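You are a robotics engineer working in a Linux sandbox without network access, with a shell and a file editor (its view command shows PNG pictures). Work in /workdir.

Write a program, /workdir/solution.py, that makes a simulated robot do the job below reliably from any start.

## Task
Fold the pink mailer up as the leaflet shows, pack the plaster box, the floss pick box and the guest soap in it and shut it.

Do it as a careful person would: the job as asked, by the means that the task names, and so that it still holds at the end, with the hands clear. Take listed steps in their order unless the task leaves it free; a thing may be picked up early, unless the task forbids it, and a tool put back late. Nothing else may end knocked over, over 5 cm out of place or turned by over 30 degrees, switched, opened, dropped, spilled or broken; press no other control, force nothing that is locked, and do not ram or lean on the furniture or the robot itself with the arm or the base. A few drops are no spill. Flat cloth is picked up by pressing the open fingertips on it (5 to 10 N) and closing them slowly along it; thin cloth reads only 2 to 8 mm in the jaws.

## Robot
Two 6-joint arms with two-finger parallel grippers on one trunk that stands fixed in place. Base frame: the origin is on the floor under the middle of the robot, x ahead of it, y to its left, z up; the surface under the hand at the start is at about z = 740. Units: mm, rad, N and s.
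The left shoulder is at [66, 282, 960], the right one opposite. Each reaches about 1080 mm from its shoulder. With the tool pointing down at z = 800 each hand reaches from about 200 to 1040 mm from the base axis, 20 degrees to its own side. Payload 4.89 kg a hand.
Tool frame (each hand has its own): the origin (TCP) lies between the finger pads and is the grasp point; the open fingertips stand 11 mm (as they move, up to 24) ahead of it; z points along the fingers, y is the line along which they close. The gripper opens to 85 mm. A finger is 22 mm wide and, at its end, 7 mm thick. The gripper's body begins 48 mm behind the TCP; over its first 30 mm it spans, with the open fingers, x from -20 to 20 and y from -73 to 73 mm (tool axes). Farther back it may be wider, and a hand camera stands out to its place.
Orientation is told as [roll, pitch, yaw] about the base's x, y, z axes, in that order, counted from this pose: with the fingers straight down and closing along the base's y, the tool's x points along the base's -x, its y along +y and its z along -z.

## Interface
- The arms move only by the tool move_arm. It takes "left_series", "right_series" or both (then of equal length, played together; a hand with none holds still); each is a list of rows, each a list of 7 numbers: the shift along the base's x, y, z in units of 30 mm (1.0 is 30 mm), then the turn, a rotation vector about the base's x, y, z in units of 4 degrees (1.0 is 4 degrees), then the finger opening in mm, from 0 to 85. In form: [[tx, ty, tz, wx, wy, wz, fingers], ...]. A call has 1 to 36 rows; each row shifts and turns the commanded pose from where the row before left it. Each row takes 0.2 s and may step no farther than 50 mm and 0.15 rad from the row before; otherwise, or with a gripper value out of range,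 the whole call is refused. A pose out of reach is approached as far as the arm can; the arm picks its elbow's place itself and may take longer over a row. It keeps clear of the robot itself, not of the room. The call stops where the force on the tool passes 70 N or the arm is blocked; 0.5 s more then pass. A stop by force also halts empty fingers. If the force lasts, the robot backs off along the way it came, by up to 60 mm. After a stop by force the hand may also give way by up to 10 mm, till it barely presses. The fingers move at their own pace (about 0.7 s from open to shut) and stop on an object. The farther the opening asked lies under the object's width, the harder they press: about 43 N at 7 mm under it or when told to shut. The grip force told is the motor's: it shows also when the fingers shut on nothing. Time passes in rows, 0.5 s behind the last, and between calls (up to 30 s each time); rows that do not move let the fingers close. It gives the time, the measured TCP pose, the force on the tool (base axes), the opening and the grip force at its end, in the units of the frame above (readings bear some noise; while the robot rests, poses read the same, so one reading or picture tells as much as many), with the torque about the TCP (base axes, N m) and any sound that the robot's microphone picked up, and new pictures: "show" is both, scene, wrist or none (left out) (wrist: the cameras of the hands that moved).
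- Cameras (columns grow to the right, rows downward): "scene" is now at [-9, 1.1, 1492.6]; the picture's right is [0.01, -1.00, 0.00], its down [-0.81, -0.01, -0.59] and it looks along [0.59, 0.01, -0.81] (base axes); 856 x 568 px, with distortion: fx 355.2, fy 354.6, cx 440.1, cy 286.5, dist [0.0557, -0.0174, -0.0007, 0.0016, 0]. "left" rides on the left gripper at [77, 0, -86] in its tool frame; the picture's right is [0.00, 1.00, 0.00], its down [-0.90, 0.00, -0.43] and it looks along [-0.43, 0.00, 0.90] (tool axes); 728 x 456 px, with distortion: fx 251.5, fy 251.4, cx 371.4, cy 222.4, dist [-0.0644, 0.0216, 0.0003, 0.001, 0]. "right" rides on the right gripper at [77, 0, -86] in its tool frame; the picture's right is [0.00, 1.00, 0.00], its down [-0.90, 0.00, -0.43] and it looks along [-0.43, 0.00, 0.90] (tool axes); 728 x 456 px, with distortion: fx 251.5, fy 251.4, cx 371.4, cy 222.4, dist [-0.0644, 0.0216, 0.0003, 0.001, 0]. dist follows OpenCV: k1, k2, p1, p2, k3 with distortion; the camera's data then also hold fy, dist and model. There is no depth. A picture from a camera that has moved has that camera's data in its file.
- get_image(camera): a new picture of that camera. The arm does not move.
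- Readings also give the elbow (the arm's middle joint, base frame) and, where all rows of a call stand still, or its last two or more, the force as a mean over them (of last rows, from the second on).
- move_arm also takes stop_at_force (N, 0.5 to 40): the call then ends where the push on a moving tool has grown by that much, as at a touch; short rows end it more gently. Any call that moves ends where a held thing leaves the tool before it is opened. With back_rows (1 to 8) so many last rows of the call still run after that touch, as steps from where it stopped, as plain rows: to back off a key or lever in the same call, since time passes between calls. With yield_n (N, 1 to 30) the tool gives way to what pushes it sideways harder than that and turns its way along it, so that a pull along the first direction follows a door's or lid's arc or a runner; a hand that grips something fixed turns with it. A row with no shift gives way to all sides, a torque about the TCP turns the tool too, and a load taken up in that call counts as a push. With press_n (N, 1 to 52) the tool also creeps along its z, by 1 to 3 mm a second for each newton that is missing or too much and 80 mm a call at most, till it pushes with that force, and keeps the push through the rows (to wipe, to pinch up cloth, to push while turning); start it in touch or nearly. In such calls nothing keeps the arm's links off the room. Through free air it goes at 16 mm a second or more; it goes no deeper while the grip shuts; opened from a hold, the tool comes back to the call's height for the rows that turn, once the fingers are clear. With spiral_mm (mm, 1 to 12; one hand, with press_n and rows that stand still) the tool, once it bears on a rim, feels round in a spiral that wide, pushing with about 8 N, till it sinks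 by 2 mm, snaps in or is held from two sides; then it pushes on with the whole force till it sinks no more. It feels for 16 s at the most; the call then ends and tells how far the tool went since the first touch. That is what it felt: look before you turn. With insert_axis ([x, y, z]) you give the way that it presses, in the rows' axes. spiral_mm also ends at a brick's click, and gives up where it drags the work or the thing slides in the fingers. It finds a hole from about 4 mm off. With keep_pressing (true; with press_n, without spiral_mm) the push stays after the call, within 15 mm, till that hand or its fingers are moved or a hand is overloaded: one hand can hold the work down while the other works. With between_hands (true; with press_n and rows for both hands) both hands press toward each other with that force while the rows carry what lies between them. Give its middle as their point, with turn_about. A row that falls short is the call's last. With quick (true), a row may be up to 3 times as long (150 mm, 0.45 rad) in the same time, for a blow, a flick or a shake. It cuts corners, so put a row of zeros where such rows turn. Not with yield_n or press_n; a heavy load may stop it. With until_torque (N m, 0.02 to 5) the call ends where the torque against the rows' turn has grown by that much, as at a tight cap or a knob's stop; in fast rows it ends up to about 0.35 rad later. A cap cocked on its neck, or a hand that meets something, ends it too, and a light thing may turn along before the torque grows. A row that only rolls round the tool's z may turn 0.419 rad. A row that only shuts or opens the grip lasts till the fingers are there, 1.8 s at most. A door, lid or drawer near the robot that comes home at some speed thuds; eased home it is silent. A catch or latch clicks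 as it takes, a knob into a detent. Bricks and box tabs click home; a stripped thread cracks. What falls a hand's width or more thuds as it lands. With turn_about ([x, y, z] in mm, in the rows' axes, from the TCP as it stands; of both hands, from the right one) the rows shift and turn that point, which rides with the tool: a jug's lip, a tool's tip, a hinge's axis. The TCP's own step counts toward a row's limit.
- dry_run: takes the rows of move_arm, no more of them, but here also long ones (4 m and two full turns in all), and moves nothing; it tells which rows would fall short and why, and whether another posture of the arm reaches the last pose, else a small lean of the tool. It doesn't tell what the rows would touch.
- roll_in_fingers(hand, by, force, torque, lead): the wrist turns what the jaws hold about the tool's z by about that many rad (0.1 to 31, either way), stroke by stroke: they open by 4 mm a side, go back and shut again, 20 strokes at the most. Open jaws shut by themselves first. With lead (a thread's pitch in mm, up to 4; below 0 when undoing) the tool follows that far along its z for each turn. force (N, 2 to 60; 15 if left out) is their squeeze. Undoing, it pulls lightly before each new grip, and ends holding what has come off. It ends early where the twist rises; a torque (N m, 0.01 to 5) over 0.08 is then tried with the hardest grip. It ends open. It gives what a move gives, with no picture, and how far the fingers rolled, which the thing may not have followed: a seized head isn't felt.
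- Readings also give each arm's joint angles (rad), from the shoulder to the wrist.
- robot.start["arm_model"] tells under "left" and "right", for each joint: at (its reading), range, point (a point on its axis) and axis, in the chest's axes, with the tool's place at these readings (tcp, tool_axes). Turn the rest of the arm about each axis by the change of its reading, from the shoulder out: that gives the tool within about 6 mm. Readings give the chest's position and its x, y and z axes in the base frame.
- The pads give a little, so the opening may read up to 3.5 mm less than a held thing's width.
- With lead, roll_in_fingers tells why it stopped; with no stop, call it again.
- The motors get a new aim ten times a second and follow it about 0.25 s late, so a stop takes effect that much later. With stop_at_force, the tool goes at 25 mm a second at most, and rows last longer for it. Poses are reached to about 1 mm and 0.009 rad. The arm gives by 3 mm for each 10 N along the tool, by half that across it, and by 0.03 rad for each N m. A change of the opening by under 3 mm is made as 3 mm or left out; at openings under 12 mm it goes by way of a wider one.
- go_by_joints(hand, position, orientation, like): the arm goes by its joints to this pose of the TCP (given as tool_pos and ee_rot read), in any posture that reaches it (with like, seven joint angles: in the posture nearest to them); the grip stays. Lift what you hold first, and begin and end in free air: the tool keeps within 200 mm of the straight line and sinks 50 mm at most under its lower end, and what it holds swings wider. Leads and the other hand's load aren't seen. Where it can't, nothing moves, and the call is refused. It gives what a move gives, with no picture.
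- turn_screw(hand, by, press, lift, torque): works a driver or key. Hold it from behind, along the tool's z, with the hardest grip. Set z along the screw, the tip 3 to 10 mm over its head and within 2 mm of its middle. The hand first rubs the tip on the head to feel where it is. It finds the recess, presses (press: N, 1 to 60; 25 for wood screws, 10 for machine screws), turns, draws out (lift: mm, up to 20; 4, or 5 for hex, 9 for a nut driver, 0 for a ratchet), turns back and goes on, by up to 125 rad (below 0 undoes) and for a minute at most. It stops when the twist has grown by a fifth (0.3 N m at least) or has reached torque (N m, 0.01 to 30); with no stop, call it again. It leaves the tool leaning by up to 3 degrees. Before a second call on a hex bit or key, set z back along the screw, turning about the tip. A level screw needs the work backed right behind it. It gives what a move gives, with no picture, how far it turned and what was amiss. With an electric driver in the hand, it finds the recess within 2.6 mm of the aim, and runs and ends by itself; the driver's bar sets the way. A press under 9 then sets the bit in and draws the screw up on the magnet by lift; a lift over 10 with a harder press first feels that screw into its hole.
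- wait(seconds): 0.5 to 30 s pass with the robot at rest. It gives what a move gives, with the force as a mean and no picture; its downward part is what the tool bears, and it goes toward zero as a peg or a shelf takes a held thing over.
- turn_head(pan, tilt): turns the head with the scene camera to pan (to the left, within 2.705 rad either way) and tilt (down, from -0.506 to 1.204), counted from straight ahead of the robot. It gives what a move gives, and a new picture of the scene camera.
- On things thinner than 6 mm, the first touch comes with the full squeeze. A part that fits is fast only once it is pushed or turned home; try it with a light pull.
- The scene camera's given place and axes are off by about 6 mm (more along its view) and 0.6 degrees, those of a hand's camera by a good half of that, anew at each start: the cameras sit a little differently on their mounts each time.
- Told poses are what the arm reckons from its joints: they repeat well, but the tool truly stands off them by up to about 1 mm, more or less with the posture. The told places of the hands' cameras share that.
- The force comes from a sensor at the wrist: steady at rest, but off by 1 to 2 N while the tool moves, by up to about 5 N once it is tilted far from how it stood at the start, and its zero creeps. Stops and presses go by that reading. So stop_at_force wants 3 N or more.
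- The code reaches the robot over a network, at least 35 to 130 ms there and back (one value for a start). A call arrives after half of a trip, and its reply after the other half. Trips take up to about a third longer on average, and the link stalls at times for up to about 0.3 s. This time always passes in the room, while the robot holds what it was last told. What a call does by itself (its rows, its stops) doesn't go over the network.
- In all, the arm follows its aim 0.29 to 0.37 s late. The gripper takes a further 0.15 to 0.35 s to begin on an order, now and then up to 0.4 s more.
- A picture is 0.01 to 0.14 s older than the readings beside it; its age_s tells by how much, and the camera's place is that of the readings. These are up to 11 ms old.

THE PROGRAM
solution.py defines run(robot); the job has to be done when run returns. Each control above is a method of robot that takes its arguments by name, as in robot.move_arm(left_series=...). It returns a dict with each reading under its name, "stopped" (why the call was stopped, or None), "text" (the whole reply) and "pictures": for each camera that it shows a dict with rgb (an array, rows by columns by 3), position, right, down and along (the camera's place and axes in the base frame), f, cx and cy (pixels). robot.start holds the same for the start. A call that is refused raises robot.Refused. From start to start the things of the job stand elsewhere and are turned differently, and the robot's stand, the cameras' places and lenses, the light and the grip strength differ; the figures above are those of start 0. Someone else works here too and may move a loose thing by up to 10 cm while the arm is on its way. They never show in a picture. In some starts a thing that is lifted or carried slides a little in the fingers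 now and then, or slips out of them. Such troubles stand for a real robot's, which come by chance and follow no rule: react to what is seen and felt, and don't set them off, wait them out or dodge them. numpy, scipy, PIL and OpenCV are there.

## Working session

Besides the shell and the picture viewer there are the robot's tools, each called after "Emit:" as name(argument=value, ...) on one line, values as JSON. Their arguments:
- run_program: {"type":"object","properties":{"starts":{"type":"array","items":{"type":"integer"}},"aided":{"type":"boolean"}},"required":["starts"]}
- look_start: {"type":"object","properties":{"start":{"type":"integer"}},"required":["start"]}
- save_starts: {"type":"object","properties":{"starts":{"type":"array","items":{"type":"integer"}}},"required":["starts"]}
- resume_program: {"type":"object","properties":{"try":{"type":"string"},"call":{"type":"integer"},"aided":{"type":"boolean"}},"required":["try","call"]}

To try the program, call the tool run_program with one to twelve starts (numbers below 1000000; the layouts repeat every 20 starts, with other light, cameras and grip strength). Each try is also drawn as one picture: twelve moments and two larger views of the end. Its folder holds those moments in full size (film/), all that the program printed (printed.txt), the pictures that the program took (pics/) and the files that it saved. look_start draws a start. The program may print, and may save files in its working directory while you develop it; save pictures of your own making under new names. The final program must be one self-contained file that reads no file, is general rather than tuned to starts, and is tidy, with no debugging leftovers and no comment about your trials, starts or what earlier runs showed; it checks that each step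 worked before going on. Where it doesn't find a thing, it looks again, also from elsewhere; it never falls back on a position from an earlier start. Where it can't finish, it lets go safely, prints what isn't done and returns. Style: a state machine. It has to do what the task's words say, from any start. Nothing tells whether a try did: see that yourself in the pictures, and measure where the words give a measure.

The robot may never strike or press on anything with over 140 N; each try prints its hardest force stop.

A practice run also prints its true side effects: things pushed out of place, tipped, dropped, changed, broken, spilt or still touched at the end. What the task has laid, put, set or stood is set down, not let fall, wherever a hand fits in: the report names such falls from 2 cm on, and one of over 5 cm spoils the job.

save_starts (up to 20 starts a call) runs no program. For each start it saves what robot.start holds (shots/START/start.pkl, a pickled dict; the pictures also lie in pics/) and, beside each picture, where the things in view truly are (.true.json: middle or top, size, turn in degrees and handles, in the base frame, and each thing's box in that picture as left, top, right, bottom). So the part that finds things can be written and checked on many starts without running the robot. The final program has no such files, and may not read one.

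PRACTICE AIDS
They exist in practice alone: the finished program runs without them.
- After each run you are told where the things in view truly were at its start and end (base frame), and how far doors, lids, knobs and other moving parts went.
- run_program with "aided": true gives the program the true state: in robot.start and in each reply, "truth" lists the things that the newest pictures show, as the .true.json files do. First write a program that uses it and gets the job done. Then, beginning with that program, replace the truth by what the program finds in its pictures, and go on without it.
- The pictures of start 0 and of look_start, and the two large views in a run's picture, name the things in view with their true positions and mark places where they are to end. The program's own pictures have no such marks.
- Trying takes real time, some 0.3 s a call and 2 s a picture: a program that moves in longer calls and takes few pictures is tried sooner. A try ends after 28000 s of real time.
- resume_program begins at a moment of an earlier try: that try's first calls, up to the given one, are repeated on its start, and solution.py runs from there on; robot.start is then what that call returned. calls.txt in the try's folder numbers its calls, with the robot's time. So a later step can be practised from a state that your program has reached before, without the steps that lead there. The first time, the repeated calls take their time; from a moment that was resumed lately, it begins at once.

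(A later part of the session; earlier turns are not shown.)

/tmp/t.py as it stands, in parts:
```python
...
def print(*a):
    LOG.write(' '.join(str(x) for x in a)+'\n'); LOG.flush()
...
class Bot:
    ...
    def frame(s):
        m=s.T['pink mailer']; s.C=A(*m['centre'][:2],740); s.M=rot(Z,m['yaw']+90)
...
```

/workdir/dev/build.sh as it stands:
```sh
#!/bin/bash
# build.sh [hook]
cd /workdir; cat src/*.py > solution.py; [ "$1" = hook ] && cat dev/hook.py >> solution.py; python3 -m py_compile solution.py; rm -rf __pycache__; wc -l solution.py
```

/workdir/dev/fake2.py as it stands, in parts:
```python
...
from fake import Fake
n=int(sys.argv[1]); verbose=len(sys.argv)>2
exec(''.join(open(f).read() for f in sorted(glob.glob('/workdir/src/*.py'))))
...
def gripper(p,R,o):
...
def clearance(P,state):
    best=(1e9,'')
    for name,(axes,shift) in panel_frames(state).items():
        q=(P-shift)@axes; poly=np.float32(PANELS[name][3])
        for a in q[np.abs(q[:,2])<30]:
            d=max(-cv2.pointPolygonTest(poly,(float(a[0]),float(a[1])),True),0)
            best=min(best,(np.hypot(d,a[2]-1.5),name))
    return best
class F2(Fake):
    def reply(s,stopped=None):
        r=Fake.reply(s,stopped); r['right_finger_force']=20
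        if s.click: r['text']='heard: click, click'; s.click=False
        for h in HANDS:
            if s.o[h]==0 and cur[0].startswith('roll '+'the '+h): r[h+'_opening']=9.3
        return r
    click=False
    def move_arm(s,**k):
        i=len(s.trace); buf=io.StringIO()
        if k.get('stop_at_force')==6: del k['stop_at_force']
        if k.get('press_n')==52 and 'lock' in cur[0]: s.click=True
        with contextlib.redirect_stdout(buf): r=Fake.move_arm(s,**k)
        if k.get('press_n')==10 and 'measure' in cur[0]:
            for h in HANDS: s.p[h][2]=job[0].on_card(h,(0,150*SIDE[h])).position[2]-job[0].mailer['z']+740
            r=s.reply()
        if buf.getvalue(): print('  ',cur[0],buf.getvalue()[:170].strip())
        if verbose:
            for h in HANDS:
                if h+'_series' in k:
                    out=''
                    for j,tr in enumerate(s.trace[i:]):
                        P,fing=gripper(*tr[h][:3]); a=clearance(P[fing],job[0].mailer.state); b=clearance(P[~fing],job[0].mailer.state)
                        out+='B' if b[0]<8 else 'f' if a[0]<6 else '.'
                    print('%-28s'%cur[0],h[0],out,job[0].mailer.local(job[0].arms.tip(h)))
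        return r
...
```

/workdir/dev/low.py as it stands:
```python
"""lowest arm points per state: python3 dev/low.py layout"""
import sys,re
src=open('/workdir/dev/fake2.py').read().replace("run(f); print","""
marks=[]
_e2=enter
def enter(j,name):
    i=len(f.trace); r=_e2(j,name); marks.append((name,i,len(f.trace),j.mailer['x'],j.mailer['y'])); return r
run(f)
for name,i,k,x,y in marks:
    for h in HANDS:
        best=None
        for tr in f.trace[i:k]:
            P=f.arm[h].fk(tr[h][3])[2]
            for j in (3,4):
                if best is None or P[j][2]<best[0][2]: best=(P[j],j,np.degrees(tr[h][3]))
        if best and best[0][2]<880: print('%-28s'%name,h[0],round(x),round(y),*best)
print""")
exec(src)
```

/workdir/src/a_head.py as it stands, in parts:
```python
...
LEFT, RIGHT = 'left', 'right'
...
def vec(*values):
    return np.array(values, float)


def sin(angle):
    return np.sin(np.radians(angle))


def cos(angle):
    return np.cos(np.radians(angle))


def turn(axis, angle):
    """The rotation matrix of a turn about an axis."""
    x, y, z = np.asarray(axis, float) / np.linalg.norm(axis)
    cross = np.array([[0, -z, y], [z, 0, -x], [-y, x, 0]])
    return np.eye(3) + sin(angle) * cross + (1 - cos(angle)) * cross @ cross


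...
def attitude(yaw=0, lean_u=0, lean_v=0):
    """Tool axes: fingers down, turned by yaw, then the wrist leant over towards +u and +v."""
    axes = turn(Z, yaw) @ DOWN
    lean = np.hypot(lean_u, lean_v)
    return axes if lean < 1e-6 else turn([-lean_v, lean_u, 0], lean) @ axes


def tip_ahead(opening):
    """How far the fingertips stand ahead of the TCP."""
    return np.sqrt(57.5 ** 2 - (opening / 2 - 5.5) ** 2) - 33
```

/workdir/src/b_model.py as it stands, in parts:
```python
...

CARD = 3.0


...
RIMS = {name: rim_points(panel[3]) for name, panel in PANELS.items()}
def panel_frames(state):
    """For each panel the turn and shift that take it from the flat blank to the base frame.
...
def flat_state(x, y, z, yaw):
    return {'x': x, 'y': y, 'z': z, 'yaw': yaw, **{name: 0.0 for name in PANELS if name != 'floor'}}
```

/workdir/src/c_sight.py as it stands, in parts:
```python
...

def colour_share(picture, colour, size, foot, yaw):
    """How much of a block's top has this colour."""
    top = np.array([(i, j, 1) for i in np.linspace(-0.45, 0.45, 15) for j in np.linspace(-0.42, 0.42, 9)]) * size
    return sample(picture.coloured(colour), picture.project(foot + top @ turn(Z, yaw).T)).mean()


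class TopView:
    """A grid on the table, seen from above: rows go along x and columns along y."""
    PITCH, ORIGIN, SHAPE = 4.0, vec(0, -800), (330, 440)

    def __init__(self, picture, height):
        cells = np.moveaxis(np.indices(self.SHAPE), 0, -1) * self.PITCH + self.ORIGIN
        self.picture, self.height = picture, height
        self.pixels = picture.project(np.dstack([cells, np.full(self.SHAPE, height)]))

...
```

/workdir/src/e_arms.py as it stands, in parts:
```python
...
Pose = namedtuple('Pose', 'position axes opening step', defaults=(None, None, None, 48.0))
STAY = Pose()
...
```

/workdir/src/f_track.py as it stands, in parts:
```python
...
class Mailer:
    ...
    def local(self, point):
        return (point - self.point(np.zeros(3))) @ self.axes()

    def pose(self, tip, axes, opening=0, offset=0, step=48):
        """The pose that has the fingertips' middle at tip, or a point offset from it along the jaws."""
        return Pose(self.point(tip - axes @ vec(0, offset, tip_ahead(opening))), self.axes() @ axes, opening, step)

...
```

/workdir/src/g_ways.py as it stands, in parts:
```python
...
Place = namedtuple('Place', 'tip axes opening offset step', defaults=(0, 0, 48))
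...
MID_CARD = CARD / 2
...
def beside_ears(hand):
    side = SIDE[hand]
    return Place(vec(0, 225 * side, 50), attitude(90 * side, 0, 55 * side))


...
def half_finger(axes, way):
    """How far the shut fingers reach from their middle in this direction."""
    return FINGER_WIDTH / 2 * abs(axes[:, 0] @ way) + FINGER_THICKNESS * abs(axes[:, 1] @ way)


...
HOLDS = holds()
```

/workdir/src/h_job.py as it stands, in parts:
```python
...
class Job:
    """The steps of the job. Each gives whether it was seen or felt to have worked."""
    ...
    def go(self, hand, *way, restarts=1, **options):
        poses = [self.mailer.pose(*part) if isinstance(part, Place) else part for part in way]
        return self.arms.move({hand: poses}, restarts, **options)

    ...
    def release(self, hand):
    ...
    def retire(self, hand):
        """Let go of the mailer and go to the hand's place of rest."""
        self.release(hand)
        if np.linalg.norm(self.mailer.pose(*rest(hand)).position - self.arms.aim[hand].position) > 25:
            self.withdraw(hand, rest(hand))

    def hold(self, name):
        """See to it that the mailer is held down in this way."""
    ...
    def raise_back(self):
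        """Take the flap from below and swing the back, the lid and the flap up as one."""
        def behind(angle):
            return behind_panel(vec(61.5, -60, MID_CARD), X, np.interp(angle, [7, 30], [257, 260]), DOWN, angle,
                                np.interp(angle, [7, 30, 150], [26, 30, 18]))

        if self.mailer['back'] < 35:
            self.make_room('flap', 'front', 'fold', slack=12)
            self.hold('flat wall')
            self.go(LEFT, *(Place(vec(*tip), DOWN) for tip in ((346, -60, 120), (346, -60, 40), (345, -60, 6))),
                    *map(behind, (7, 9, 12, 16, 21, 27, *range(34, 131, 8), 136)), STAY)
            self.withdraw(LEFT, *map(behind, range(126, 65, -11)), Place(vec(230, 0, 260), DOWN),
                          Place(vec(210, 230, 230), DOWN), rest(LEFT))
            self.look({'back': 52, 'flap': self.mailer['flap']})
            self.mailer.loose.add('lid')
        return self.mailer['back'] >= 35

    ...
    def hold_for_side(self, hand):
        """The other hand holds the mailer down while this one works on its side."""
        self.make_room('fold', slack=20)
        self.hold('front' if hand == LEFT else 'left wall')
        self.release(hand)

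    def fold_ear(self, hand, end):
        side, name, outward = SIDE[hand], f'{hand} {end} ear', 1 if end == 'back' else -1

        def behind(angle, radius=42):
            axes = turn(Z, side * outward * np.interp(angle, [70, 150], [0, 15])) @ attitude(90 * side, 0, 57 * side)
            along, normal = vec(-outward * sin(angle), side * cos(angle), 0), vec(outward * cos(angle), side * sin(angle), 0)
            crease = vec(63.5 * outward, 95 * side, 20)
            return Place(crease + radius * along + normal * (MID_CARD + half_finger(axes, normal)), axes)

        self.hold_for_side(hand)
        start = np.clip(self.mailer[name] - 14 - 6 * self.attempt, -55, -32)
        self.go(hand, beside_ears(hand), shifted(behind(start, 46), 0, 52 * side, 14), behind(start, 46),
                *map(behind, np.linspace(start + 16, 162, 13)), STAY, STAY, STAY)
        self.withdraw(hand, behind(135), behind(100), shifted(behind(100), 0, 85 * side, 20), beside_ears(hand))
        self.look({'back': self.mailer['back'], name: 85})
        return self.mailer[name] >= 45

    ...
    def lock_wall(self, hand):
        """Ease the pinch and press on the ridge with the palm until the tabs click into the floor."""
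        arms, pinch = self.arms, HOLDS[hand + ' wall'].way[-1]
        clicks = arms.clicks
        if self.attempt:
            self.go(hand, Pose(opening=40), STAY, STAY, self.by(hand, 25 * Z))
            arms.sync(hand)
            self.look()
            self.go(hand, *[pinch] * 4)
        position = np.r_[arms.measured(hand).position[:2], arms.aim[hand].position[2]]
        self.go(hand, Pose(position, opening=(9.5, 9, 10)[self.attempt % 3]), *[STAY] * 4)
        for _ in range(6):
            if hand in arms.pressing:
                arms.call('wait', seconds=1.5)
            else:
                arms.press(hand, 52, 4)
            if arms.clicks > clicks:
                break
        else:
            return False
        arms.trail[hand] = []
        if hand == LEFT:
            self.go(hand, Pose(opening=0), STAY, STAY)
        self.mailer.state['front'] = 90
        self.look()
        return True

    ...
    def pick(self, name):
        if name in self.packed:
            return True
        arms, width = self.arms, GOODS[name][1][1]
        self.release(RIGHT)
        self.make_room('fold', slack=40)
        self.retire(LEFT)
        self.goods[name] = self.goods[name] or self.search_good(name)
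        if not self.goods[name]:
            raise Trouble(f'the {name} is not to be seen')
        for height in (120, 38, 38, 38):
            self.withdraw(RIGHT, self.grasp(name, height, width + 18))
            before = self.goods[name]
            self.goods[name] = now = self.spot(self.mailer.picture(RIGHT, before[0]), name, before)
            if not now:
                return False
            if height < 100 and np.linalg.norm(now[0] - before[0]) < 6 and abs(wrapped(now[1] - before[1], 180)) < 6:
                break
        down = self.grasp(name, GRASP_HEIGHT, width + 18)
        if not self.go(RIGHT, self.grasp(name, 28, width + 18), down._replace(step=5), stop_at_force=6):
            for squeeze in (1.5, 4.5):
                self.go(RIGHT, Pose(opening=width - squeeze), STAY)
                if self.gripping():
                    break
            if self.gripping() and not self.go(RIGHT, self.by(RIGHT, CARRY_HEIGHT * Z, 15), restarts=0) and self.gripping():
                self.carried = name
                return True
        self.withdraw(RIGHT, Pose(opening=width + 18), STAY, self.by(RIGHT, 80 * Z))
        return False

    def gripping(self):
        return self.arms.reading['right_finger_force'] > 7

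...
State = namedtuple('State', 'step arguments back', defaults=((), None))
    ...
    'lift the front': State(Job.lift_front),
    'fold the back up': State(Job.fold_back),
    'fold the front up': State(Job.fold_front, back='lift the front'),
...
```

```bash
cd /workdir && python3 - <<'E'
import re
def sub(f,a,b):
    s=open(f).read(); assert s.count(a)==1,(f,a,s.count(a)); open(f,'w').write(s.replace(a,b))
h='src/h_job.py'
sub(h,"""            self.hold('flat wall')
            self.go(LEFT, Place(vec(200, 230, 220), attitude(-45, 10)), Place(vec(240, 0, 200), attitude(-90, 15)),
                    Place(vec(200, 0, 110), attitude(-90, 40)), *map(behind, range(45, 136, 10)),
""","""            self.hold('flat wall')
            if self.mailer['back'] < 30:
                return False
            beyond = self.mailer.rim('lid', 'flap')[:, 0].max() + 40
            self.go(LEFT, Place(vec(beyond - 30, 230, 220), attitude(-45, 10)), Place(vec(beyond, 130, 215), attitude(-65, 12)),
                    Place(vec(beyond, 0, 200), attitude(-90, 15)), Place(vec(beyond - 36, 0, 110), attitude(-90, 40)),
                    *map(behind, np.linspace(min(45, self.mailer['back'] - 6), 135, 10)),
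""")
sub(h,"'fold the back up': State(Job.fold_back),","'fold the back up': State(Job.fold_back, back='raise the back'),")
sub(h,"attitude(90 * side, 0, 57 * side)\n","attitude(90 * side, 0, 53 * side)\n")
sub('src/g_ways.py',"attitude(90 * side, 0, 55 * side))","attitude(90 * side, 0, 52 * side))")
sub('src/f_track.py',"""    def pose(self, tip""","""    def rim(self, *names):
        \"\"\"The points round these panels, in the mailer's frame.\"\"\"
        frames = panel_frames(self.state)
        return self.local(np.concatenate([RIMS[name][0] @ frames[name][0].T + frames[name][1] for name in names]))

    def pose(self, tip""")
sub(h,"""        arms, pinch = self.arms, HOLDS[hand + ' wall'].way[-1]
        clicks = arms.clicks
        if self.attempt:
""","""        arms, pinch = self.arms, HOLDS[hand + ' wall'].way[-1]
        if self.attempt:
""")
sub(h,"""            if arms.clicks > clicks:
                break
        else:
            return False
        arms.trail[hand] = []
        if hand == LEFT:
            self.go(hand, Pose(opening=0), STAY, STAY)
""","""            if arms.clicks >= (TABS if self.attempt < 2 else 1):
                break
        else:
            return False
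        self.go(hand, Pose(opening=26), STAY, pinch._replace(opening=26, step=8), *[pinch] * 3 * (hand == LEFT))
        arms.trail[hand] = []
""")
sub(h,"""        self.hold_for_side(hand)
        self.go(hand, Place(vec(0, 280""","""        self.hold_for_side(hand)
        self.arms.clicks = 0
        self.go(hand, Place(vec(0, 280""")
sub('src/b_model.py',"CARD = 3.0\n","CARD, TABS = 3.0, 2\n")
sub(h,"""            for squeeze in (1.5, 4.5):
                self.go(RIGHT, Pose(opening=width - squeeze), STAY)
                if self.gripping():
                    break
""","""            squeeze = min(3 + 0.5 * self.attempt, 4.5)
            self.go(RIGHT, *(Pose(opening=width - squeeze + 3.3 * left) for left in (3, 2, 1, 0)), STAY)
""")
sub(h,"['right_finger_force'] > 7","['right_finger_force'] > 2.8")
s=open('src/c_sight.py').read(); i=s.index('def colour_share'); j=s.index('class TopView'); open('src/c_sight.py','w').write(s[:i]+s[j:])
E
sed -n '/def lock_wall/,/packing/p' src/h_job.py; python3 dev/fake2.py 13 v | grep -E "ear in|back up|lock" | cut -c1-130; python3 dev/low.py 13
```

```text
    def lock_wall(self, hand):
        """Ease the pinch and press on the ridge with the palm until the tabs click into the floor."""
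        arms, pinch = self.arms, HOLDS[hand + ' wall'].way[-1]
        if self.attempt:
            self.go(hand, Pose(opening=40), STAY, STAY, self.by(hand, 25 * Z))
            arms.sync(hand)
            self.look()
            self.go(hand, *[pinch] * 4)
        position = np.r_[arms.measured(hand).position[:2], arms.aim[hand].position[2]]
        self.go(hand, Pose(position, opening=(9.5, 9, 10)[self.attempt % 3]), *[STAY] * 4)
        for _ in range(6):
            if hand in arms.pressing:
                arms.call('wait', seconds=1.5)
            else:
                arms.press(hand, 52, 4)
            if arms.clicks >= (TABS if self.attempt < 2 else 1):
                break
        else:
            return False
        self.go(hand, Pose(opening=26), STAY, pinch._replace(opening=26, step=8), *[pinch] * 3 * (hand == LEFT))
        arms.trail[hand] = []
        self.mailer.state['front'] = 90
        self.look()
        return True

    # -------- packing
fold the back up             r ... [ 30. -45.  10.]
fold the back up             r ... [ 30. -45. 120.]
fold the back up             r .....f [  10. -150.  130.]
fold the back up             r fff [   0. -160.   11.]
fold the back up             l ................BBBBBBBBBBBBB....... [ 20. 220. 170.]
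fold the back up             l .. [13.  0. 27.]
fold the back up             l ...BBBBBBBBB............ [11.  0. 24.]
fold the left back ear in    r ... [   0. -160.   11.]
fold the left back ear in    r . [   0. -160.  120.]
fold the left back ear in    r ...............fffff [   0. -170.  120.]
fold the left back ear in    r fff [-62. -60.  45.]
fold the left back ear in    l ....fBfB..........BBBB [  0. 225.  50.]
fold the left back ear in    l ...... [40. 58. 20.]
fold the left front ear in   l .....ffff......fBBBBBB [  0. 225.  50.]
fold the left front ear in   l B..... [-40.  58.  20.]
lock the left wall           l fffff [-18.  96.  17.]
lock the left wall           l ffff [-18.  96.  17.]
lock the left wall           l ...fff [-18.  96.  17.]
fold the right back ear in   l fff [-18.  96.  18.]
fold the right back ear in   r ..... [-62. -60.  45.]
fold the right back ear in   r ........... [-62. -60. 123.]
fold the right back ear in   r ..................fBfB.BB.....BBBBB [ -20. -200.  120.]
fold the right back ear in   r ...... [ 40. -58.  20.]
fold the right front ear in  r .....ffff......fBBBBBB [   0. -225.   50.]
fold the right front ear in  r B..... [-40. -58.  20.]
lock the right wall          r fffff [-18. -96.  17.]
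lock the right wall          r ffff [-18. -96.  17.]
lock the right wall          r ... [-18. -96.  17.]
The mailer is folded, packed and shut.
fold the right back ear in   r 500 290 [ 497. -119.  850.] 3 [ 34.  56.  97. 198.  58. 152.]
fold the right front ear in  r 500 290 [ 400. -202.  863.] 3 [ 32.  48. 119. 202.  47. 136.]
fold the right wing          r 500 290 [ 556. -153.  862.] 3 [ 28.  57.  91. 203.  33. 149.]
13 calls 152 time 379
```

```bash
cd /workdir && python3 - <<'E'
def sub(f,a,b):
    s=open(f).read(); assert s.count(a)==1,(f,a,s.count(a)); open(f,'w').write(s.replace(a,b))
sub('src/h_job.py',"""        self.go(hand, Pose(opening=26), STAY, pinch._replace(opening=26, step=8), *[pinch] * 3 * (hand == LEFT))
        arms.trail[hand] = []
""","""        self.release(hand)
""")
E
cat > dev/earclear.py <<'E'
import sys,glob
src=open('/workdir/dev/fake2.py').read()
exec(src[:src.index('class F2')].replace('n=int(sys.argv[1]); verbose=len(sys.argv)>2',''))
for lean in (57,53):
  for outward,nm in((1,'back'),(-1,'front')):
    side=-1; print(lean,nm)
    for angle in np.linspace(-34,162,13):
        st=flat_state(0,0,0,0); st.update(back=89,front=88,flap=28); st['right back ear']=st['right front ear']=-15
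        if nm=='front': st['right back ear']=85
        st['right %s ear'%nm]=angle
        axes = turn(Z, side * outward * np.interp(angle, [70, 150], [0, 15])) @ attitude(90 * side, 0, lean * side)
        along, normal = vec(-outward * sin(angle), side * cos(angle), 0), vec(outward * cos(angle), side * sin(angle), 0)
        tip=vec(63.5 * outward, 95 * side, 20) + 42 * along + normal * (MID_CARD + half_finger(axes, normal))
        P,fing=gripper(tip-axes[:,2]*tip_ahead(0),axes,0); b=clearance(P[~fing],st)
        print('  %.0f:%.0f %s'%(angle,b[0],b[1].replace('right ','')),end=';')
    print()
E
python3 dev/earclear.py
```

```text
57 back
  -34:11 wing;  -18:9 wing;  -1:16 wing;  15:15 wing;  31:15 wing;  48:9 wing;  64:13 wing;  80:21 wing;  97:25 wing;  113:26 wall;  129:22 wing;  146:13 back;  162:3 back ear;
57 front
  -34:36 front ear;  -18:39 lining;  -1:29 front ear;  15:26 lining;  31:26 lining;  48:26 lining;  64:26 lining;  80:26 lining;  97:26 lining;  113:15 back ear;  129:2 back ear;  146:4 back ear;  162:2 back ear;
53 back
  -34:11 wing;  -18:1 wing;  -1:10 wing;  15:6 wing;  31:9 wing;  48:3 wing;  64:13 wing;  80:20 wing;  97:24 wing;  113:23 wing;  129:17 wing;  146:11 back;  162:1 back;
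53 front
  -34:35 front ear;  -18:44 front ear;  -1:28 front ear;  15:26 front ear;  31:27 front ear;  48:31 front ear;  64:35 front ear;  80:39 front ear;  97:25 back ear;  113:13 back ear;  129:1 back ear;  146:5 back ear;  162:0 front ear;
```

```bash
cd /workdir && python3 - <<'E'
def sub(f,a,b):
    s=open(f).read(); assert s.count(a)==1,(f,a,s.count(a)); open(f,'w').write(s.replace(a,b))
sub('src/h_job.py',"""            axes = turn(Z, side * outward * np.interp(angle, [70, 150], [0, 15])) @ attitude(90 * side, 0, 53 * side)
""","""            lean = np.interp(angle, [60, 110], [57, 53]) if end == 'back' else 53
            axes = turn(Z, side * outward * np.interp(angle, [70, 150], [0, 15])) @ attitude(90 * side, 0, lean * side)
""")
sub('src/g_ways.py',"attitude(90 * side, 0, 52 * side))","attitude(90 * side, 0, 55 * side))")
E
python3 dev/low.py 13; python3 dev/low.py 14; python3 dev/low.py 10; sed -n '/def pick/,/def gripping/p' src/h_job.py; dev/build.sh hook
```

```text
The mailer is folded, packed and shut.
fold the right back ear in   r 500 290 [ 497. -119.  850.] 3 [ 34.  56.  97. 198.  58. 152.]
fold the right front ear in  r 500 290 [ 400. -202.  863.] 3 [ 32.  48. 119. 202.  47. 136.]
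fold the right wing          r 500 290 [ 556. -153.  862.] 3 [ 28.  57.  91. 203.  33. 149.]
13 calls 153 time 383
The mailer is folded, packed and shut.
fold the right back ear in   r 510 245 [431. -55. 852.] 4 [ 30.  54. 102. 199.  55. 149.]
fold the right front ear in  r 510 245 [ 336. -134.  870.] 4 [ 26.  46. 124. 200.  44. 129.]
fold the right wing          r 510 245 [506. -79. 867.] 4 [ 24.  55.  95. 201.  29. 145.]
14 calls 158 time 394
The mailer is folded, packed and shut.
fold the right back ear in   r 460 230 [383. -71. 851.] 4 [ 31.  52. 110. 205.  56. 150.]
fold the right front ear in  r 460 230 [ 287. -150.  868.] 4 [ 28.  45. 131. 208.  45. 131.]
fold the right wing          r 460 230 [457. -95. 866.] 4 [ 24.  52. 104. 207.  30. 146.]
10 calls 149 time 380
    def pick(self, name):
        if name in self.packed:
            return True
        arms, width = self.arms, GOODS[name][1][1]
        self.release(RIGHT)
        self.make_room('fold', slack=40)
        self.retire(LEFT)
        self.goods[name] = self.goods[name] or self.search_good(name)
        if not self.goods[name]:
            raise Trouble(f'the {name} is not to be seen')
        for height in (120, 38, 38, 38):
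            self.withdraw(RIGHT, self.grasp(name, height, width + 18))
            before = self.goods[name]
            self.goods[name] = now = self.spot(self.mailer.picture(RIGHT, before[0]), name, before)
            if not now:
                return False
            if height < 100 and np.linalg.norm(now[0] - before[0]) < 6 and abs(wrapped(now[1] - before[1], 180)) < 6:
                break
        down = self.grasp(name, GRASP_HEIGHT, width + 18)
        if not self.go(RIGHT, self.grasp(name, 28, width + 18), down._replace(step=5), stop_at_force=6):
            squeeze = min(3 + 0.5 * self.attempt, 4.5)
            self.go(RIGHT, *(Pose(opening=width - squeeze + 3.3 * left) for left in (3, 2, 1, 0)), STAY)
            if self.gripping() and not self.go(RIGHT, self.by(RIGHT, CARRY_HEIGHT * Z, 15), restarts=0) and self.gripping():
                self.carried = name
                return True
        self.withdraw(RIGHT, Pose(opening=width + 18), STAY, self.by(RIGHT, 80 * Z))
        return False

    def gripping(self):
1576 solution.py
```

Emit:
run_program(starts=[14,18,12,19,21,22,23,24,26,27,28,29], aided=true)

```text
start 14: the program ran to its end; ended at 504 s after 305 calls; force stops 0; side effects: none; picture: runs/022_start14/film.png
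truly, at the start (base frame, mm): pink mailer middle [550.0, 263.0, 741.0], turned -65.0 degrees; plaster box middle [694.0, -301.0, 752.0], turned 27.0 degrees; pink mailer inside top [554.0, 265.0, 743.0], turned -65.0 degrees; floss pick box middle [653.0, -229.0, 752.0], turned 30.0 degrees; guest soap middle [611.0, -157.0, 753.0], turned 33.0 degrees; pink mailer back wall middle [641.0, 306.0, 741.0], turned to -0.0 degrees (shut 90.0, open 0.0); pink mailer right back ear middle [692.0, 195.0, 741.0], turned to 0.0 degrees (shut 90.0, open 0.0); order tray middle [653.0, -229.0, 746.0], turned 30.0 degrees; pink mailer lid middle [730.0, 348.0, 741.0], turned to 0.0 degrees (shut 90.0, open 0.0); pink mailer left back ear middle [587.0, 416.0, 741.0], turned to 0.0 degrees (shut 90.0, open 0.0); pink mailer right outer wall middle [609.0, 140.0, 741.0], turned to -0.0 degrees (shut 90.0, open 0.0); pink mailer right lid wing middle [779.0, 244.0, 741.0], turned to 0.0 degrees (shut 90.0, open 0.0); pink mailer left outer wall middle [492.0, 387.0, 741.0], turned to 0.0 degrees (shut 90.0, open 0.0); pink mailer left lid wing middle [680.0, 453.0, 741.0], turned to 0.0 degrees (shut 90.0, open 0.0); pink mailer front wall middle [460.0, 221.0, 741.0], turned to 0.0 degrees (shut 90.0, open 0.0); pink mailer right wall top middle [627.0, 102.0, 741.0], turned to 0.0 degrees (shut 90.0, open 0.0)
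truly, at the end (base frame, mm): pink mailer right wall top middle [523.0, 151.0, 819.0], turned to 81.7 degrees (shut 90.0, open 0.0); pink mailer left wall top middle [527.0, 342.0, 818.0], turned to 90.5 degrees (shut 90.0, open 0.0); pink mailer right outer wall middle [523.0, 148.0, 780.0], turned to 89.7 degrees (shut 90.0, open 0.0); pink mailer left outer wall middle [527.0, 345.0, 780.0], turned to 89.7 degrees (shut 90.0, open 0.0); pink mailer right inner wall middle [523.0, 155.0, 782.0], turned to 97.7 degrees (shut 90.0, open 0.0); pink mailer right lid wing middle [525.0, 161.0, 787.0], turned to 94.0 degrees (shut 90.0, open 0.0); pink mailer left lid wing middle [528.0, 331.0, 787.0], turned to 95.4 degrees (shut 90.0, open 0.0); pink mailer left inner wall middle [527.0, 338.0, 780.0], turned to 89.0 degrees (shut 90.0, open 0.0); pink mailer lid middle [525.0, 246.0, 816.0], turned to 91.2 degrees (shut 90.0, open 0.0); pink mailer back wall middle [586.0, 245.0, 780.0], turned to 91.0 degrees (shut 90.0, open 0.0); pink mailer tuck flap middle [466.0, 248.0, 779.0], turned to 88.5 degrees (shut 90.0, open 0.0); pink mailer front wall middle [463.0, 248.0, 780.0], turned to 89.3 degrees (shut 90.0, open 0.0); order tray middle [653.0, -229.0, 746.0], turned 30.0 degrees
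truly, parts that move: pink mailer back wall turns from 90 (shut) to 0 (open) degrees: -0 at the start, -0 to 151.3 on the way, 91 at the end; pink mailer right back ear turns from 90 (shut) to 0 (open) degrees: 0 at the start, -40.4 to 159.1 on the way, 90 at the end; pink mailer lid turns from 90 (shut) to 0 (open) degrees: 0 at the start, -1.5 to 91.3 on the way, 91.2 at the end; pink mailer left back ear turns from 90 (shut) to 0 (open) degrees: 0 at the start, -40.4 to 156 on the way, 89.5 at the end; pink mailer right outer wall turns from 90 (shut) to 0 (open) degrees: -0 at the start, -0.1 to 90.4 on the way, 89.7 at the end; pink mailer right lid wing turns from 90 (shut) to 0 (open) degrees: 0 at the start, 0 to 172 on the way, 94 at the end; pink mailer left outer wall turns from 90 (shut) to 0 (open) degrees: 0 at the start, 0 to 90.4 on the way, 89.7 at the end; pink mailer left lid wing turns from 90 (shut) to 0 (open) degrees: 0 at the start, -1.4 to 172 on the way, 95.4 at the end
The mailer is folded, packed and shut.

start 18: the program ran to its end; ended at 444 s after 256 calls; force stops 0; side effects: none; picture: runs/022_start18/film.png
truly, at the start (base frame, mm): pink mailer middle [551.0, 194.0, 741.0], turned -74.0 degrees; plaster box middle [570.0, -156.0, 752.0], turned 104.0 degrees; pink mailer inside top [555.0, 195.0, 743.0], turned -74.0 degrees; floss pick box middle [491.0, -181.0, 752.0], turned 107.0 degrees; guest soap middle [412.0, -205.0, 753.0], turned 110.0 degrees; pink mailer left lid wing middle [709.0, 361.0, 741.0], turned to 0.0 degrees (shut 90.0, open 0.0); pink mailer lid middle [742.0, 249.0, 741.0], turned to 0.0 degrees (shut 90.0, open 0.0); pink mailer tuck flap middle [833.0, 276.0, 741.0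], turned to -0.0 degrees (shut 90.0, open 0.0); pink mailer back wall middle [647.0, 222.0, 741.0], turned to -0.0 degrees (shut 90.0, open 0.0); pink mailer left back ear middle [611.0, 339.0, 741.0], turned to 0.0 degrees (shut 90.0, open 0.0); pink mailer right lid wing middle [774.0, 138.0, 741.0], turned to 0.0 degrees (shut 90.0, open 0.0); mailer leaflet middle [1000.0, 232.0, 873.0], turned -82.0 degrees; pink mailer right back ear middle [680.0, 104.0, 741.0], turned to 0.0 degrees (shut 90.0, open 0.0); pink mailer left outer wall middle [513.0, 326.0, 741.0], turned to 0.0 degrees (shut 90.0, open 0.0); pink mailer left wall top middle [501.0, 366.0, 741.0], turned to 0.0 degrees (shut 90.0, open 0.0); order tray middle [491.0, -181.0, 746.0], turned 107.0 degrees
truly, at the end (base frame, mm): pink mailer right wall top middle [512.0, 154.0, 818.0], turned to 92.5 degrees (shut 90.0, open 0.0); pink mailer left wall top middle [492.0, 344.0, 818.0], turned to 90.7 degrees (shut 90.0, open 0.0); pink mailer right outer wall middle [512.0, 151.0, 780.0], turned to 89.7 degrees (shut 90.0, open 0.0); pink mailer left outer wall middle [492.0, 347.0, 780.0], turned to 89.7 degrees (shut 90.0, open 0.0); pink mailer right lid wing middle [513.0, 163.0, 787.0], turned to 90.1 degrees (shut 90.0, open 0.0); pink mailer right inner wall middle [511.0, 158.0, 780.0], turned to 87.0 degrees (shut 90.0, open 0.0); pink mailer left lid wing middle [495.0, 334.0, 787.0], turned to 93.6 degrees (shut 90.0, open 0.0); pink mailer left inner wall middle [492.0, 340.0, 780.0], turned to 88.8 degrees (shut 90.0, open 0.0); pink mailer lid middle [502.0, 249.0, 816.0], turned to 91.2 degrees (shut 90.0, open 0.0); pink mailer back wall middle [562.0, 255.0, 780.0], turned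 to 91.0 degrees (shut 90.0, open 0.0); order tray middle [491.0, -181.0, 746.0], turned 107.0 degrees; pink mailer tuck flap middle [443.0, 243.0, 779.0], turned to 88.5 degrees (shut 90.0, open 0.0); pink mailer front wall middle [440.0, 243.0, 780.0], turned to 89.3 degrees (shut 90.0, open 0.0)
truly, parts that move: pink mailer left lid wing turns from 90 (shut) to 0 (open) degrees: 0 at the start, -1.3 to 172 on the way, 93.6 at the end; pink mailer lid turns from 90 (shut) to 0 (open) degrees: 0 at the start, -1.6 to 91.2 on the way, 91.2 at the end; pink mailer tuck flap turns from 90 (shut) to 0 (open) degrees: -0 at the start, -0 to 130.5 on the way, 88.5 at the end; pink mailer back wall turns from 90 (shut) to 0 (open) degrees: -0 at the start, -0 to 152.4 on the way, 91 at the end; pink mailer left back ear turns from 90 (shut) to 0 (open) degrees: 0 at the start, -44.4 to 156.5 on the way, 89.6 at the end; pink mailer right lid wing turns from 90 (shut) to 0 (open) degrees: 0 at the start, 0 to 172 on the way, 90.1 at the end; pink mailer right back ear turns from 90 (shut) to 0 (open) degrees: 0 at the start, -44.4 to 158.9 on the way, 89.6 at the end; pink mailer left outer wall turns from 90 (shut) to 0 (open) degrees: 0 at the start, 0 to 90.4 on the way, 89.7 at the end
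The mailer is folded, packed and shut.

start 12: the program ran to its end; ended at 470 s after 271 calls; force stops 0; side effects: none; picture: runs/022_start12/film.png
truly, at the start (base frame, mm): pink mailer middle [432.0, 116.0, 741.0], turned -45.0 degrees; plaster box middle [514.0, -257.0, 752.0], turned 82.0 degrees; pink mailer inside top [435.0, 119.0, 743.0], turned -45.0 degrees; floss pick box middle [431.0, -251.0, 752.0], turned 85.0 degrees; guest soap middle [349.0, -244.0, 753.0], turned 88.0 degrees; pink mailer back wall middle [503.0, 187.0, 741.0], turned to -0.0 degrees (shut 90.0, open 0.0); pink mailer lid middle [573.0, 256.0, 741.0], turned to 0.0 degrees (shut 90.0, open 0.0); pink mailer right back ear middle [589.0, 99.0, 741.0], turned to 0.0 degrees (shut 90.0, open 0.0); pink mailer right lid wing middle [655.0, 174.0, 741.0], turned to 0.0 degrees (shut 90.0, open 0.0); pink mailer left back ear middle [416.0, 272.0, 741.0], turned to 0.0 degrees (shut 90.0, open 0.0); grey tub middle [568.0, -575.0, 760.0], turned -90.0 degrees; pink mailer right outer wall middle [529.0, 19.0, 741.0], turned to -0.0 degrees (shut 90.0, open 0.0); pink mailer left lid wing middle [491.0, 338.0, 741.0], turned to 0.0 degrees (shut 90.0, open 0.0); order tray middle [431.0, -251.0, 746.0], turned 85.0 degrees; pink mailer tuck flap middle [640.0, 323.0, 741.0], turned to -0.0 degrees (shut 90.0, open 0.0); pink mailer right wall top middle [559.0, -11.0, 741.0], turned to 0.0 degrees (shut 90.0, open 0.0)
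truly, at the end (base frame, mm): pink mailer left wall top middle [496.0, 335.0, 819.0], turned to 84.6 degrees (shut 90.0, open 0.0); pink mailer right wall top middle [498.0, 145.0, 819.0], turned to 87.0 degrees (shut 90.0, open 0.0); pink mailer left outer wall middle [496.0, 339.0, 780.0], turned to 89.7 degrees (shut 90.0, open 0.0); pink mailer right outer wall middle [498.0, 142.0, 780.0], turned to 89.7 degrees (shut 90.0, open 0.0); pink mailer left lid wing middle [498.0, 327.0, 787.0], turned to 90.1 degrees (shut 90.0, open 0.0); pink mailer left inner wall middle [496.0, 332.0, 781.0], turned to 94.8 degrees (shut 90.0, open 0.0); pink mailer right lid wing middle [500.0, 154.0, 787.0], turned to 91.1 degrees (shut 90.0, open 0.0); pink mailer right inner wall middle [498.0, 149.0, 781.0], turned to 92.4 degrees (shut 90.0, open 0.0); pink mailer lid middle [497.0, 240.0, 816.0], turned to 91.2 degrees (shut 90.0, open 0.0); pink mailer back wall middle [558.0, 241.0, 780.0], turned to 91.0 degrees (shut 90.0, open 0.0); pink mailer tuck flap middle [438.0, 240.0, 779.0], turned to 88.5 degrees (shut 90.0, open 0.0); pink mailer front wall middle [435.0, 240.0, 780.0], turned to 89.3 degrees (shut 90.0, open 0.0); order tray middle [432.0, -251.0, 746.0], turned 85.0 degrees
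truly, parts that move: pink mailer back wall turns from 90 (shut) to 0 (open) degrees: -0 at the start, -0 to 153 on the way, 91 at the end; pink mailer lid turns from 90 (shut) to 0 (open) degrees: 0 at the start, -1.3 to 91.2 on the way, 91.2 at the end; pink mailer right back ear turns from 90 (shut) to 0 (open) degrees: 0 at the start, -46.6 to 158.7 on the way, 90 at the end; pink mailer right lid wing turns from 90 (shut) to 0 (open) degrees: 0 at the start, 0 to 172 on the way, 91.1 at the end; pink mailer left back ear turns from 90 (shut) to 0 (open) degrees: 0 at the start, -46.6 to 154.5 on the way, 89.6 at the end; pink mailer right outer wall turns from 90 (shut) to 0 (open) degrees: -0 at the start, -0.1 to 90.4 on the way, 89.7 at the end; pink mailer left lid wing turns from 90 (shut) to 0 (open) degrees: 0 at the start, -1.4 to 172 on the way, 90.1 at the end; pink mailer tuck flap turns from 90 (shut) to 0 (open) degrees: -0 at the start, -0 to 129.9 on the way, 88.5 at the end
The mailer is folded, packed and shut.

start 19: the program ran to its end; ended at 462 s after 259 calls; force stops 0; side effects: none; picture: runs/022_start19/film.png
truly, at the start (base frame, mm): pink mailer middle [495.0, 216.0, 741.0], turned -86.0 degrees; plaster box middle [494.0, -277.0, 752.0], turned -85.0 degrees; pink mailer inside top [499.0, 216.0, 743.0], turned -86.0 degrees; floss pick box middle [576.0, -265.0, 752.0], turned -82.0 degrees; guest soap middle [658.0, -254.0, 753.0], turned -79.0 degrees; pink mailer left lid wing middle [685.0, 346.0, 741.0], turned to 0.0 degrees (shut 90.0, open 0.0); order tray middle [576.0, -265.0, 746.0], turned -82.0 degrees; pink mailer left back ear middle [585.0, 345.0, 741.0], turned to 0.0 degrees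 (shut 90.0, open 0.0); pink mailer lid middle [693.0, 230.0, 741.0], turned to 0.0 degrees (shut 90.0, open 0.0); pink mailer back wall middle [595.0, 223.0, 741.0], turned to -0.0 degrees (shut 90.0, open 0.0); pink mailer tuck flap middle [788.0, 237.0, 741.0], turned to -0.0 degrees (shut 90.0, open 0.0); grey tub middle [618.0, -575.0, 760.0], turned -90.0 degrees; pink mailer left outer wall middle [485.0, 352.0, 741.0], turned to 0.0 degrees (shut 90.0, open 0.0); pink mailer left wall top middle [482.0, 394.0, 741.0], turned to 0.0 degrees (shut 90.0, open 0.0); pink mailer right lid wing middle [701.0, 115.0, 741.0], turned to 0.0 degrees (shut 90.0, open 0.0); pink mailer left inner wall middle [479.0, 435.0, 741.0], turned to 0.0 degrees (shut 90.0, open 0.0)
truly, at the end (base frame, mm): pink mailer right wall top middle [520.0, 186.0, 819.0], turned to 87.5 degrees (shut 90.0, open 0.0); pink mailer left wall top middle [520.0, 376.0, 819.0], turned to 87.8 degrees (shut 90.0, open 0.0); pink mailer right outer wall middle [520.0, 183.0, 780.0], turned to 89.7 degrees (shut 90.0, open 0.0); pink mailer left outer wall middle [520.0, 380.0, 780.0], turned to 89.7 degrees (shut 90.0, open 0.0); pink mailer right lid wing middle [521.0, 194.0, 787.0], turned to 90.7 degrees (shut 90.0, open 0.0); pink mailer left lid wing middle [521.0, 368.0, 787.0], turned to 91.0 degrees (shut 90.0, open 0.0); pink mailer right inner wall middle [520.0, 190.0, 781.0], turned to 91.9 degrees (shut 90.0, open 0.0); pink mailer left inner wall middle [520.0, 372.0, 781.0], turned to 91.7 degrees (shut 90.0, open 0.0); pink mailer lid middle [520.0, 281.0, 816.0], turned to 91.2 degrees (shut 90.0, open 0.0); pink mailer back wall middle [581.0, 281.0, 780.0], turned to 91.0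 degrees (shut 90.0, open 0.0); pink mailer tuck flap middle [461.0, 281.0, 779.0], turned to 88.5 degrees (shut 90.0, open 0.0); pink mailer front wall middle [458.0, 281.0, 780.0], turned to 89.4 degrees (shut 90.0, open 0.0); order tray middle [576.0, -265.0, 746.0], turned -82.0 degrees; mailer leaflet middle [977.0, -11.0, 873.0], turned -80.0 degrees
truly, parts that move: pink mailer left lid wing turns from 90 (shut) to 0 (open) degrees: 0 at the start, -1.4 to 172 on the way, 91 at the end; pink mailer left back ear turns from 90 (shut) to 0 (open) degrees: 0 at the start, -40.8 to 154.7 on the way, 89.6 at the end; pink mailer lid turns from 90 (shut) to 0 (open) degrees: 0 at the start, -1.2 to 91.3 on the way, 91.2 at the end; pink mailer back wall turns from 90 (shut) to 0 (open) degrees: -0 at the start, -0 to 151.4 on the way, 91 at the end; pink mailer tuck flap turns from 90 (shut) to 0 (open) degrees: -0 at the start, -0 to 129.4 on the way, 88.5 at the end; pink mailer left outer wall turns from 90 (shut) to 0 (open) degrees: 0 at the start, 0 to 90.4 on the way, 89.7 at the end; pink mailer left wall top turns from 90 (shut) to 0 (open) degrees: 0 at the start, -1.1 to 89.5 on the way, 87.8 at the end; pink mailer right lid wing turns from 90 (shut) to 0 (open) degrees: 0 at the start, 0 to 172 on the way, 90.7 at the end
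The mailer is folded, packed and shut.

start 21: the program ran to its end; ended at 480 s after 280 calls; force stops 0; side effects: none; picture: runs/022_start21/film.png
truly, at the start (base frame, mm): pink mailer middle [474.0, 300.0, 741.0], turned -119.0 degrees; plaster box middle [683.0, -106.0, 752.0], turned 86.0 degrees; pink mailer inside top [478.0, 298.0, 743.0], turned -119.0 degrees; floss pick box middle [600.0, -105.0, 752.0], turned 89.0 degrees; guest soap middle [517.0, -105.0, 753.0], turned 92.0 degrees; pink mailer left inner wall middle [580.0, 493.0, 741.0], turned to 0.0 degrees (shut 90.0, open 0.0); pink mailer left wall top middle [560.0, 456.0, 741.0], turned to 0.0 degrees (shut 90.0, open 0.0); pink mailer left back ear middle [620.0, 360.0, 741.0], turned to 0.0 degrees (shut 90.0, open 0.0); pink mailer left outer wall middle [540.0, 420.0, 741.0], turned to 0.0 degrees (shut 90.0, open 0.0); pink mailer left lid wing middle [704.0, 306.0, 741.0], turned to 0.0 degrees (shut 90.0, open 0.0); pink mailer left front ear middle [447.0, 455.0, 741.0], turned to -0.0 degrees (shut 90.0, open 0.0); pink mailer back wall middle [562.0, 251.0, 741.0], turned to -0.0 degrees (shut 90.0, open 0.0); order tray middle [600.0, -105.0, 746.0], turned 89.0 degrees; pink mailer lid middle [648.0, 204.0, 741.0], turned to 0.0 degrees (shut 90.0, open 0.0); pink mailer front wall middle [387.0, 347.0, 741.0], turned to 0.0 degrees (shut 90.0, open 0.0); pink mailer tuck flap middle [732.0, 159.0, 741.0], turned to -0.0 degrees (shut 90.0, open 0.0)
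truly, at the end (base frame, mm): pink mailer right wall top middle [501.0, 205.0, 819.0], turned to 87.6 degrees (shut 90.0, open 0.0); pink mailer left wall top middle [492.0, 395.0, 819.0], turned to 89.3 degrees (shut 90.0, open 0.0); pink mailer left outer wall middle [492.0, 398.0, 780.0], turned to 89.7 degrees (shut 90.0, open 0.0); pink mailer right outer wall middle [501.0, 201.0, 780.0], turned to 89.7 degrees (shut 90.0, open 0.0); pink mailer right lid wing middle [502.0, 213.0, 787.0], turned to 90.8 degrees (shut 90.0, open 0.0); pink mailer left lid wing middle [494.0, 385.0, 787.0], turned to 93.8 degrees (shut 90.0, open 0.0); pink mailer right inner wall middle [500.0, 208.0, 781.0], turned to 91.9 degrees (shut 90.0, open 0.0); pink mailer left inner wall middle [492.0, 391.0, 781.0], turned to 90.2 degrees (shut 90.0, open 0.0); pink mailer lid middle [497.0, 300.0, 816.0], turned to 91.2 degrees (shut 90.0, open 0.0); order tray middle [601.0, -105.0, 746.0], turned 89.0 degrees; pink mailer back wall middle [557.0, 302.0, 780.0], turned to 91.0 degrees (shut 90.0, open 0.0); pink mailer tuck flap middle [438.0, 297.0, 779.0], turned to 88.5 degrees (shut 90.0, open 0.0); pink mailer front wall middle [435.0, 297.0, 780.0], turned to 89.3 degrees (shut 90.0, open 0.0); mailer leaflet middle [931.0, 157.0, 873.0], turned -103.0 degrees
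truly, parts that move: pink mailer left inner wall turns from 90 (shut) to 0 (open) degrees: 0 at the start, 0 to 121.1 on the way, 90.2 at the end; pink mailer left wall top turns from 90 (shut) to 0 (open) degrees: 0 at the start, 0 to 90.6 on the way, 89.3 at the end; pink mailer left back ear turns from 90 (shut) to 0 (open) degrees: 0 at the start, -44.7 to 157 on the way, 89.6 at the end; pink mailer left outer wall turns from 90 (shut) to 0 (open) degrees: 0 at the start, 0 to 90.3 on the way, 89.7 at the end; pink mailer left lid wing turns from 90 (shut) to 0 (open) degrees: 0 at the start, -1.4 to 172 on the way, 93.8 at the end; pink mailer left front ear turns from 90 (shut) to 0 (open) degrees: -0 at the start, -27.8 to 162.6 on the way, 89.6 at the end; pink mailer back wall turns from 90 (shut) to 0 (open) degrees: -0 at the start, -0 to 152.5 on the way, 91 at the end; pink mailer lid turns from 90 (shut) to 0 (open) degrees: 0 at the start, -1.2 to 91.2 on the way, 91.2 at the end
The mailer is folded, packed and shut.

start 22: the program ran to its end; ended at 445 s after 260 calls; force stops 0; side effects: none; picture: runs/022_start22/film.png
truly, at the start (base frame, mm): pink mailer middle [477.0, 353.0, 741.0], turned -103.0 degrees; plaster box middle [499.0, -156.0, 752.0], turned -63.0 degrees; pink mailer inside top [481.0, 352.0, 743.0], turned -103.0 degrees; floss pick box middle [571.0, -114.0, 752.0], turned -60.0 degrees; guest soap middle [643.0, -73.0, 753.0], turned -57.0 degrees; order tray middle [571.0, -114.0, 746.0], turned -60.0 degrees; pink mailer left back ear middle [601.0, 450.0, 741.0], turned to 0.0 degrees (shut 90.0, open 0.0); pink mailer left lid wing middle [697.0, 421.0, 741.0], turned to 0.0 degrees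 (shut 90.0, open 0.0); pink mailer left outer wall middle [508.0, 486.0, 741.0], turned to 0.0 degrees (shut 90.0, open 0.0); pink mailer left wall top middle [518.0, 527.0, 741.0], turned to 0.0 degrees (shut 90.0, open 0.0); pink mailer left inner wall middle [527.0, 567.0, 741.0], turned to 0.0 degrees (shut 90.0, open 0.0); pink mailer back wall middle [575.0, 330.0, 741.0], turned to -0.0 degrees (shut 90.0, open 0.0); pink mailer lid middle [671.0, 308.0, 741.0], turned to 0.0 degrees (shut 90.0, open 0.0); pink mailer right inner wall middle [427.0, 138.0, 741.0], turned to 0.0 degrees (shut 90.0, open 0.0); pink mailer tuck flap middle [763.0, 286.0, 741.0], turned to -0.0 degrees (shut 90.0, open 0.0); pink mailer left front ear middle [409.0, 494.0, 741.0], turned to -0.0 degrees (shut 90.0, open 0.0)
truly, at the end (base frame, mm): pink mailer right wall top middle [429.0, 177.0, 819.0], turned to 81.4 degrees (shut 90.0, open 0.0); pink mailer left wall top middle [403.0, 366.0, 818.0], turned to 91.4 degrees (shut 90.0, open 0.0); pink mailer left outer wall middle [402.0, 369.0, 780.0], turned to 89.7 degrees (shut 90.0, open 0.0); pink mailer right outer wall middle [430.0, 174.0, 780.0], turned to 89.7 degrees (shut 90.0, open 0.0); pink mailer right lid wing middle [430.0, 186.0, 787.0], turned to 90.3 degrees (shut 90.0, open 0.0); pink mailer left lid wing middle [406.0, 357.0, 787.0], turned to 92.3 degrees (shut 90.0, open 0.0); pink mailer right inner wall middle [429.0, 181.0, 782.0], turned to 98.0 degrees (shut 90.0, open 0.0); pink mailer left inner wall middle [403.0, 362.0, 780.0], turned to 88.0 degrees (shut 90.0, open 0.0); pink mailer lid middle [416.0, 271.0, 816.0], turned to 91.1 degrees (shut 90.0, open 0.0); order tray middle [571.0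, -114.0, 746.0], turned -60.0 degrees; pink mailer back wall middle [476.0, 280.0, 780.0], turned to 91.0 degrees (shut 90.0, open 0.0); pink mailer tuck flap middle [358.0, 263.0, 779.0], turned to 88.5 degrees (shut 90.0, open 0.0); pink mailer front wall middle [355.0, 263.0, 780.0], turned to 89.3 degrees (shut 90.0, open 0.0)
truly, parts that move: pink mailer left back ear turns from 90 (shut) to 0 (open) degrees: 0 at the start, -47.5 to 155.7 on the way, 89.5 at the end; pink mailer left lid wing turns from 90 (shut) to 0 (open) degrees: 0 at the start, -1.4 to 172 on the way, 92.3 at the end; pink mailer left outer wall turns from 90 (shut) to 0 (open) degrees: 0 at the start, 0 to 90.4 on the way, 89.7 at the end; pink mailer left wall top turns from 90 (shut) to 0 (open) degrees: 0 at the start, -1.1 to 92.5 on the way, 91.4 at the end; pink mailer left inner wall turns from 90 (shut) to 0 (open) degrees: 0 at the start, 0 to 121.7 on the way, 88 at the end; pink mailer back wall turns from 90 (shut) to 0 (open) degrees: -0 at the start, -0 to 153.2 on the way, 91 at the end; pink mailer lid turns from 90 (shut) to 0 (open) degrees: 0 at the start, -1.5 to 91.2 on the way, 91.1 at the end; pink mailer right inner wall turns from 90 (shut) to 0 (open) degrees: 0 at the start, 0 to 121.9 on the way, 98 at the end
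The mailer is folded, packed and shut.

start 23: the program ran to its end; ended at 493 s after 290 calls; force stops 0; side effects: none; picture: runs/022_start23/film.png
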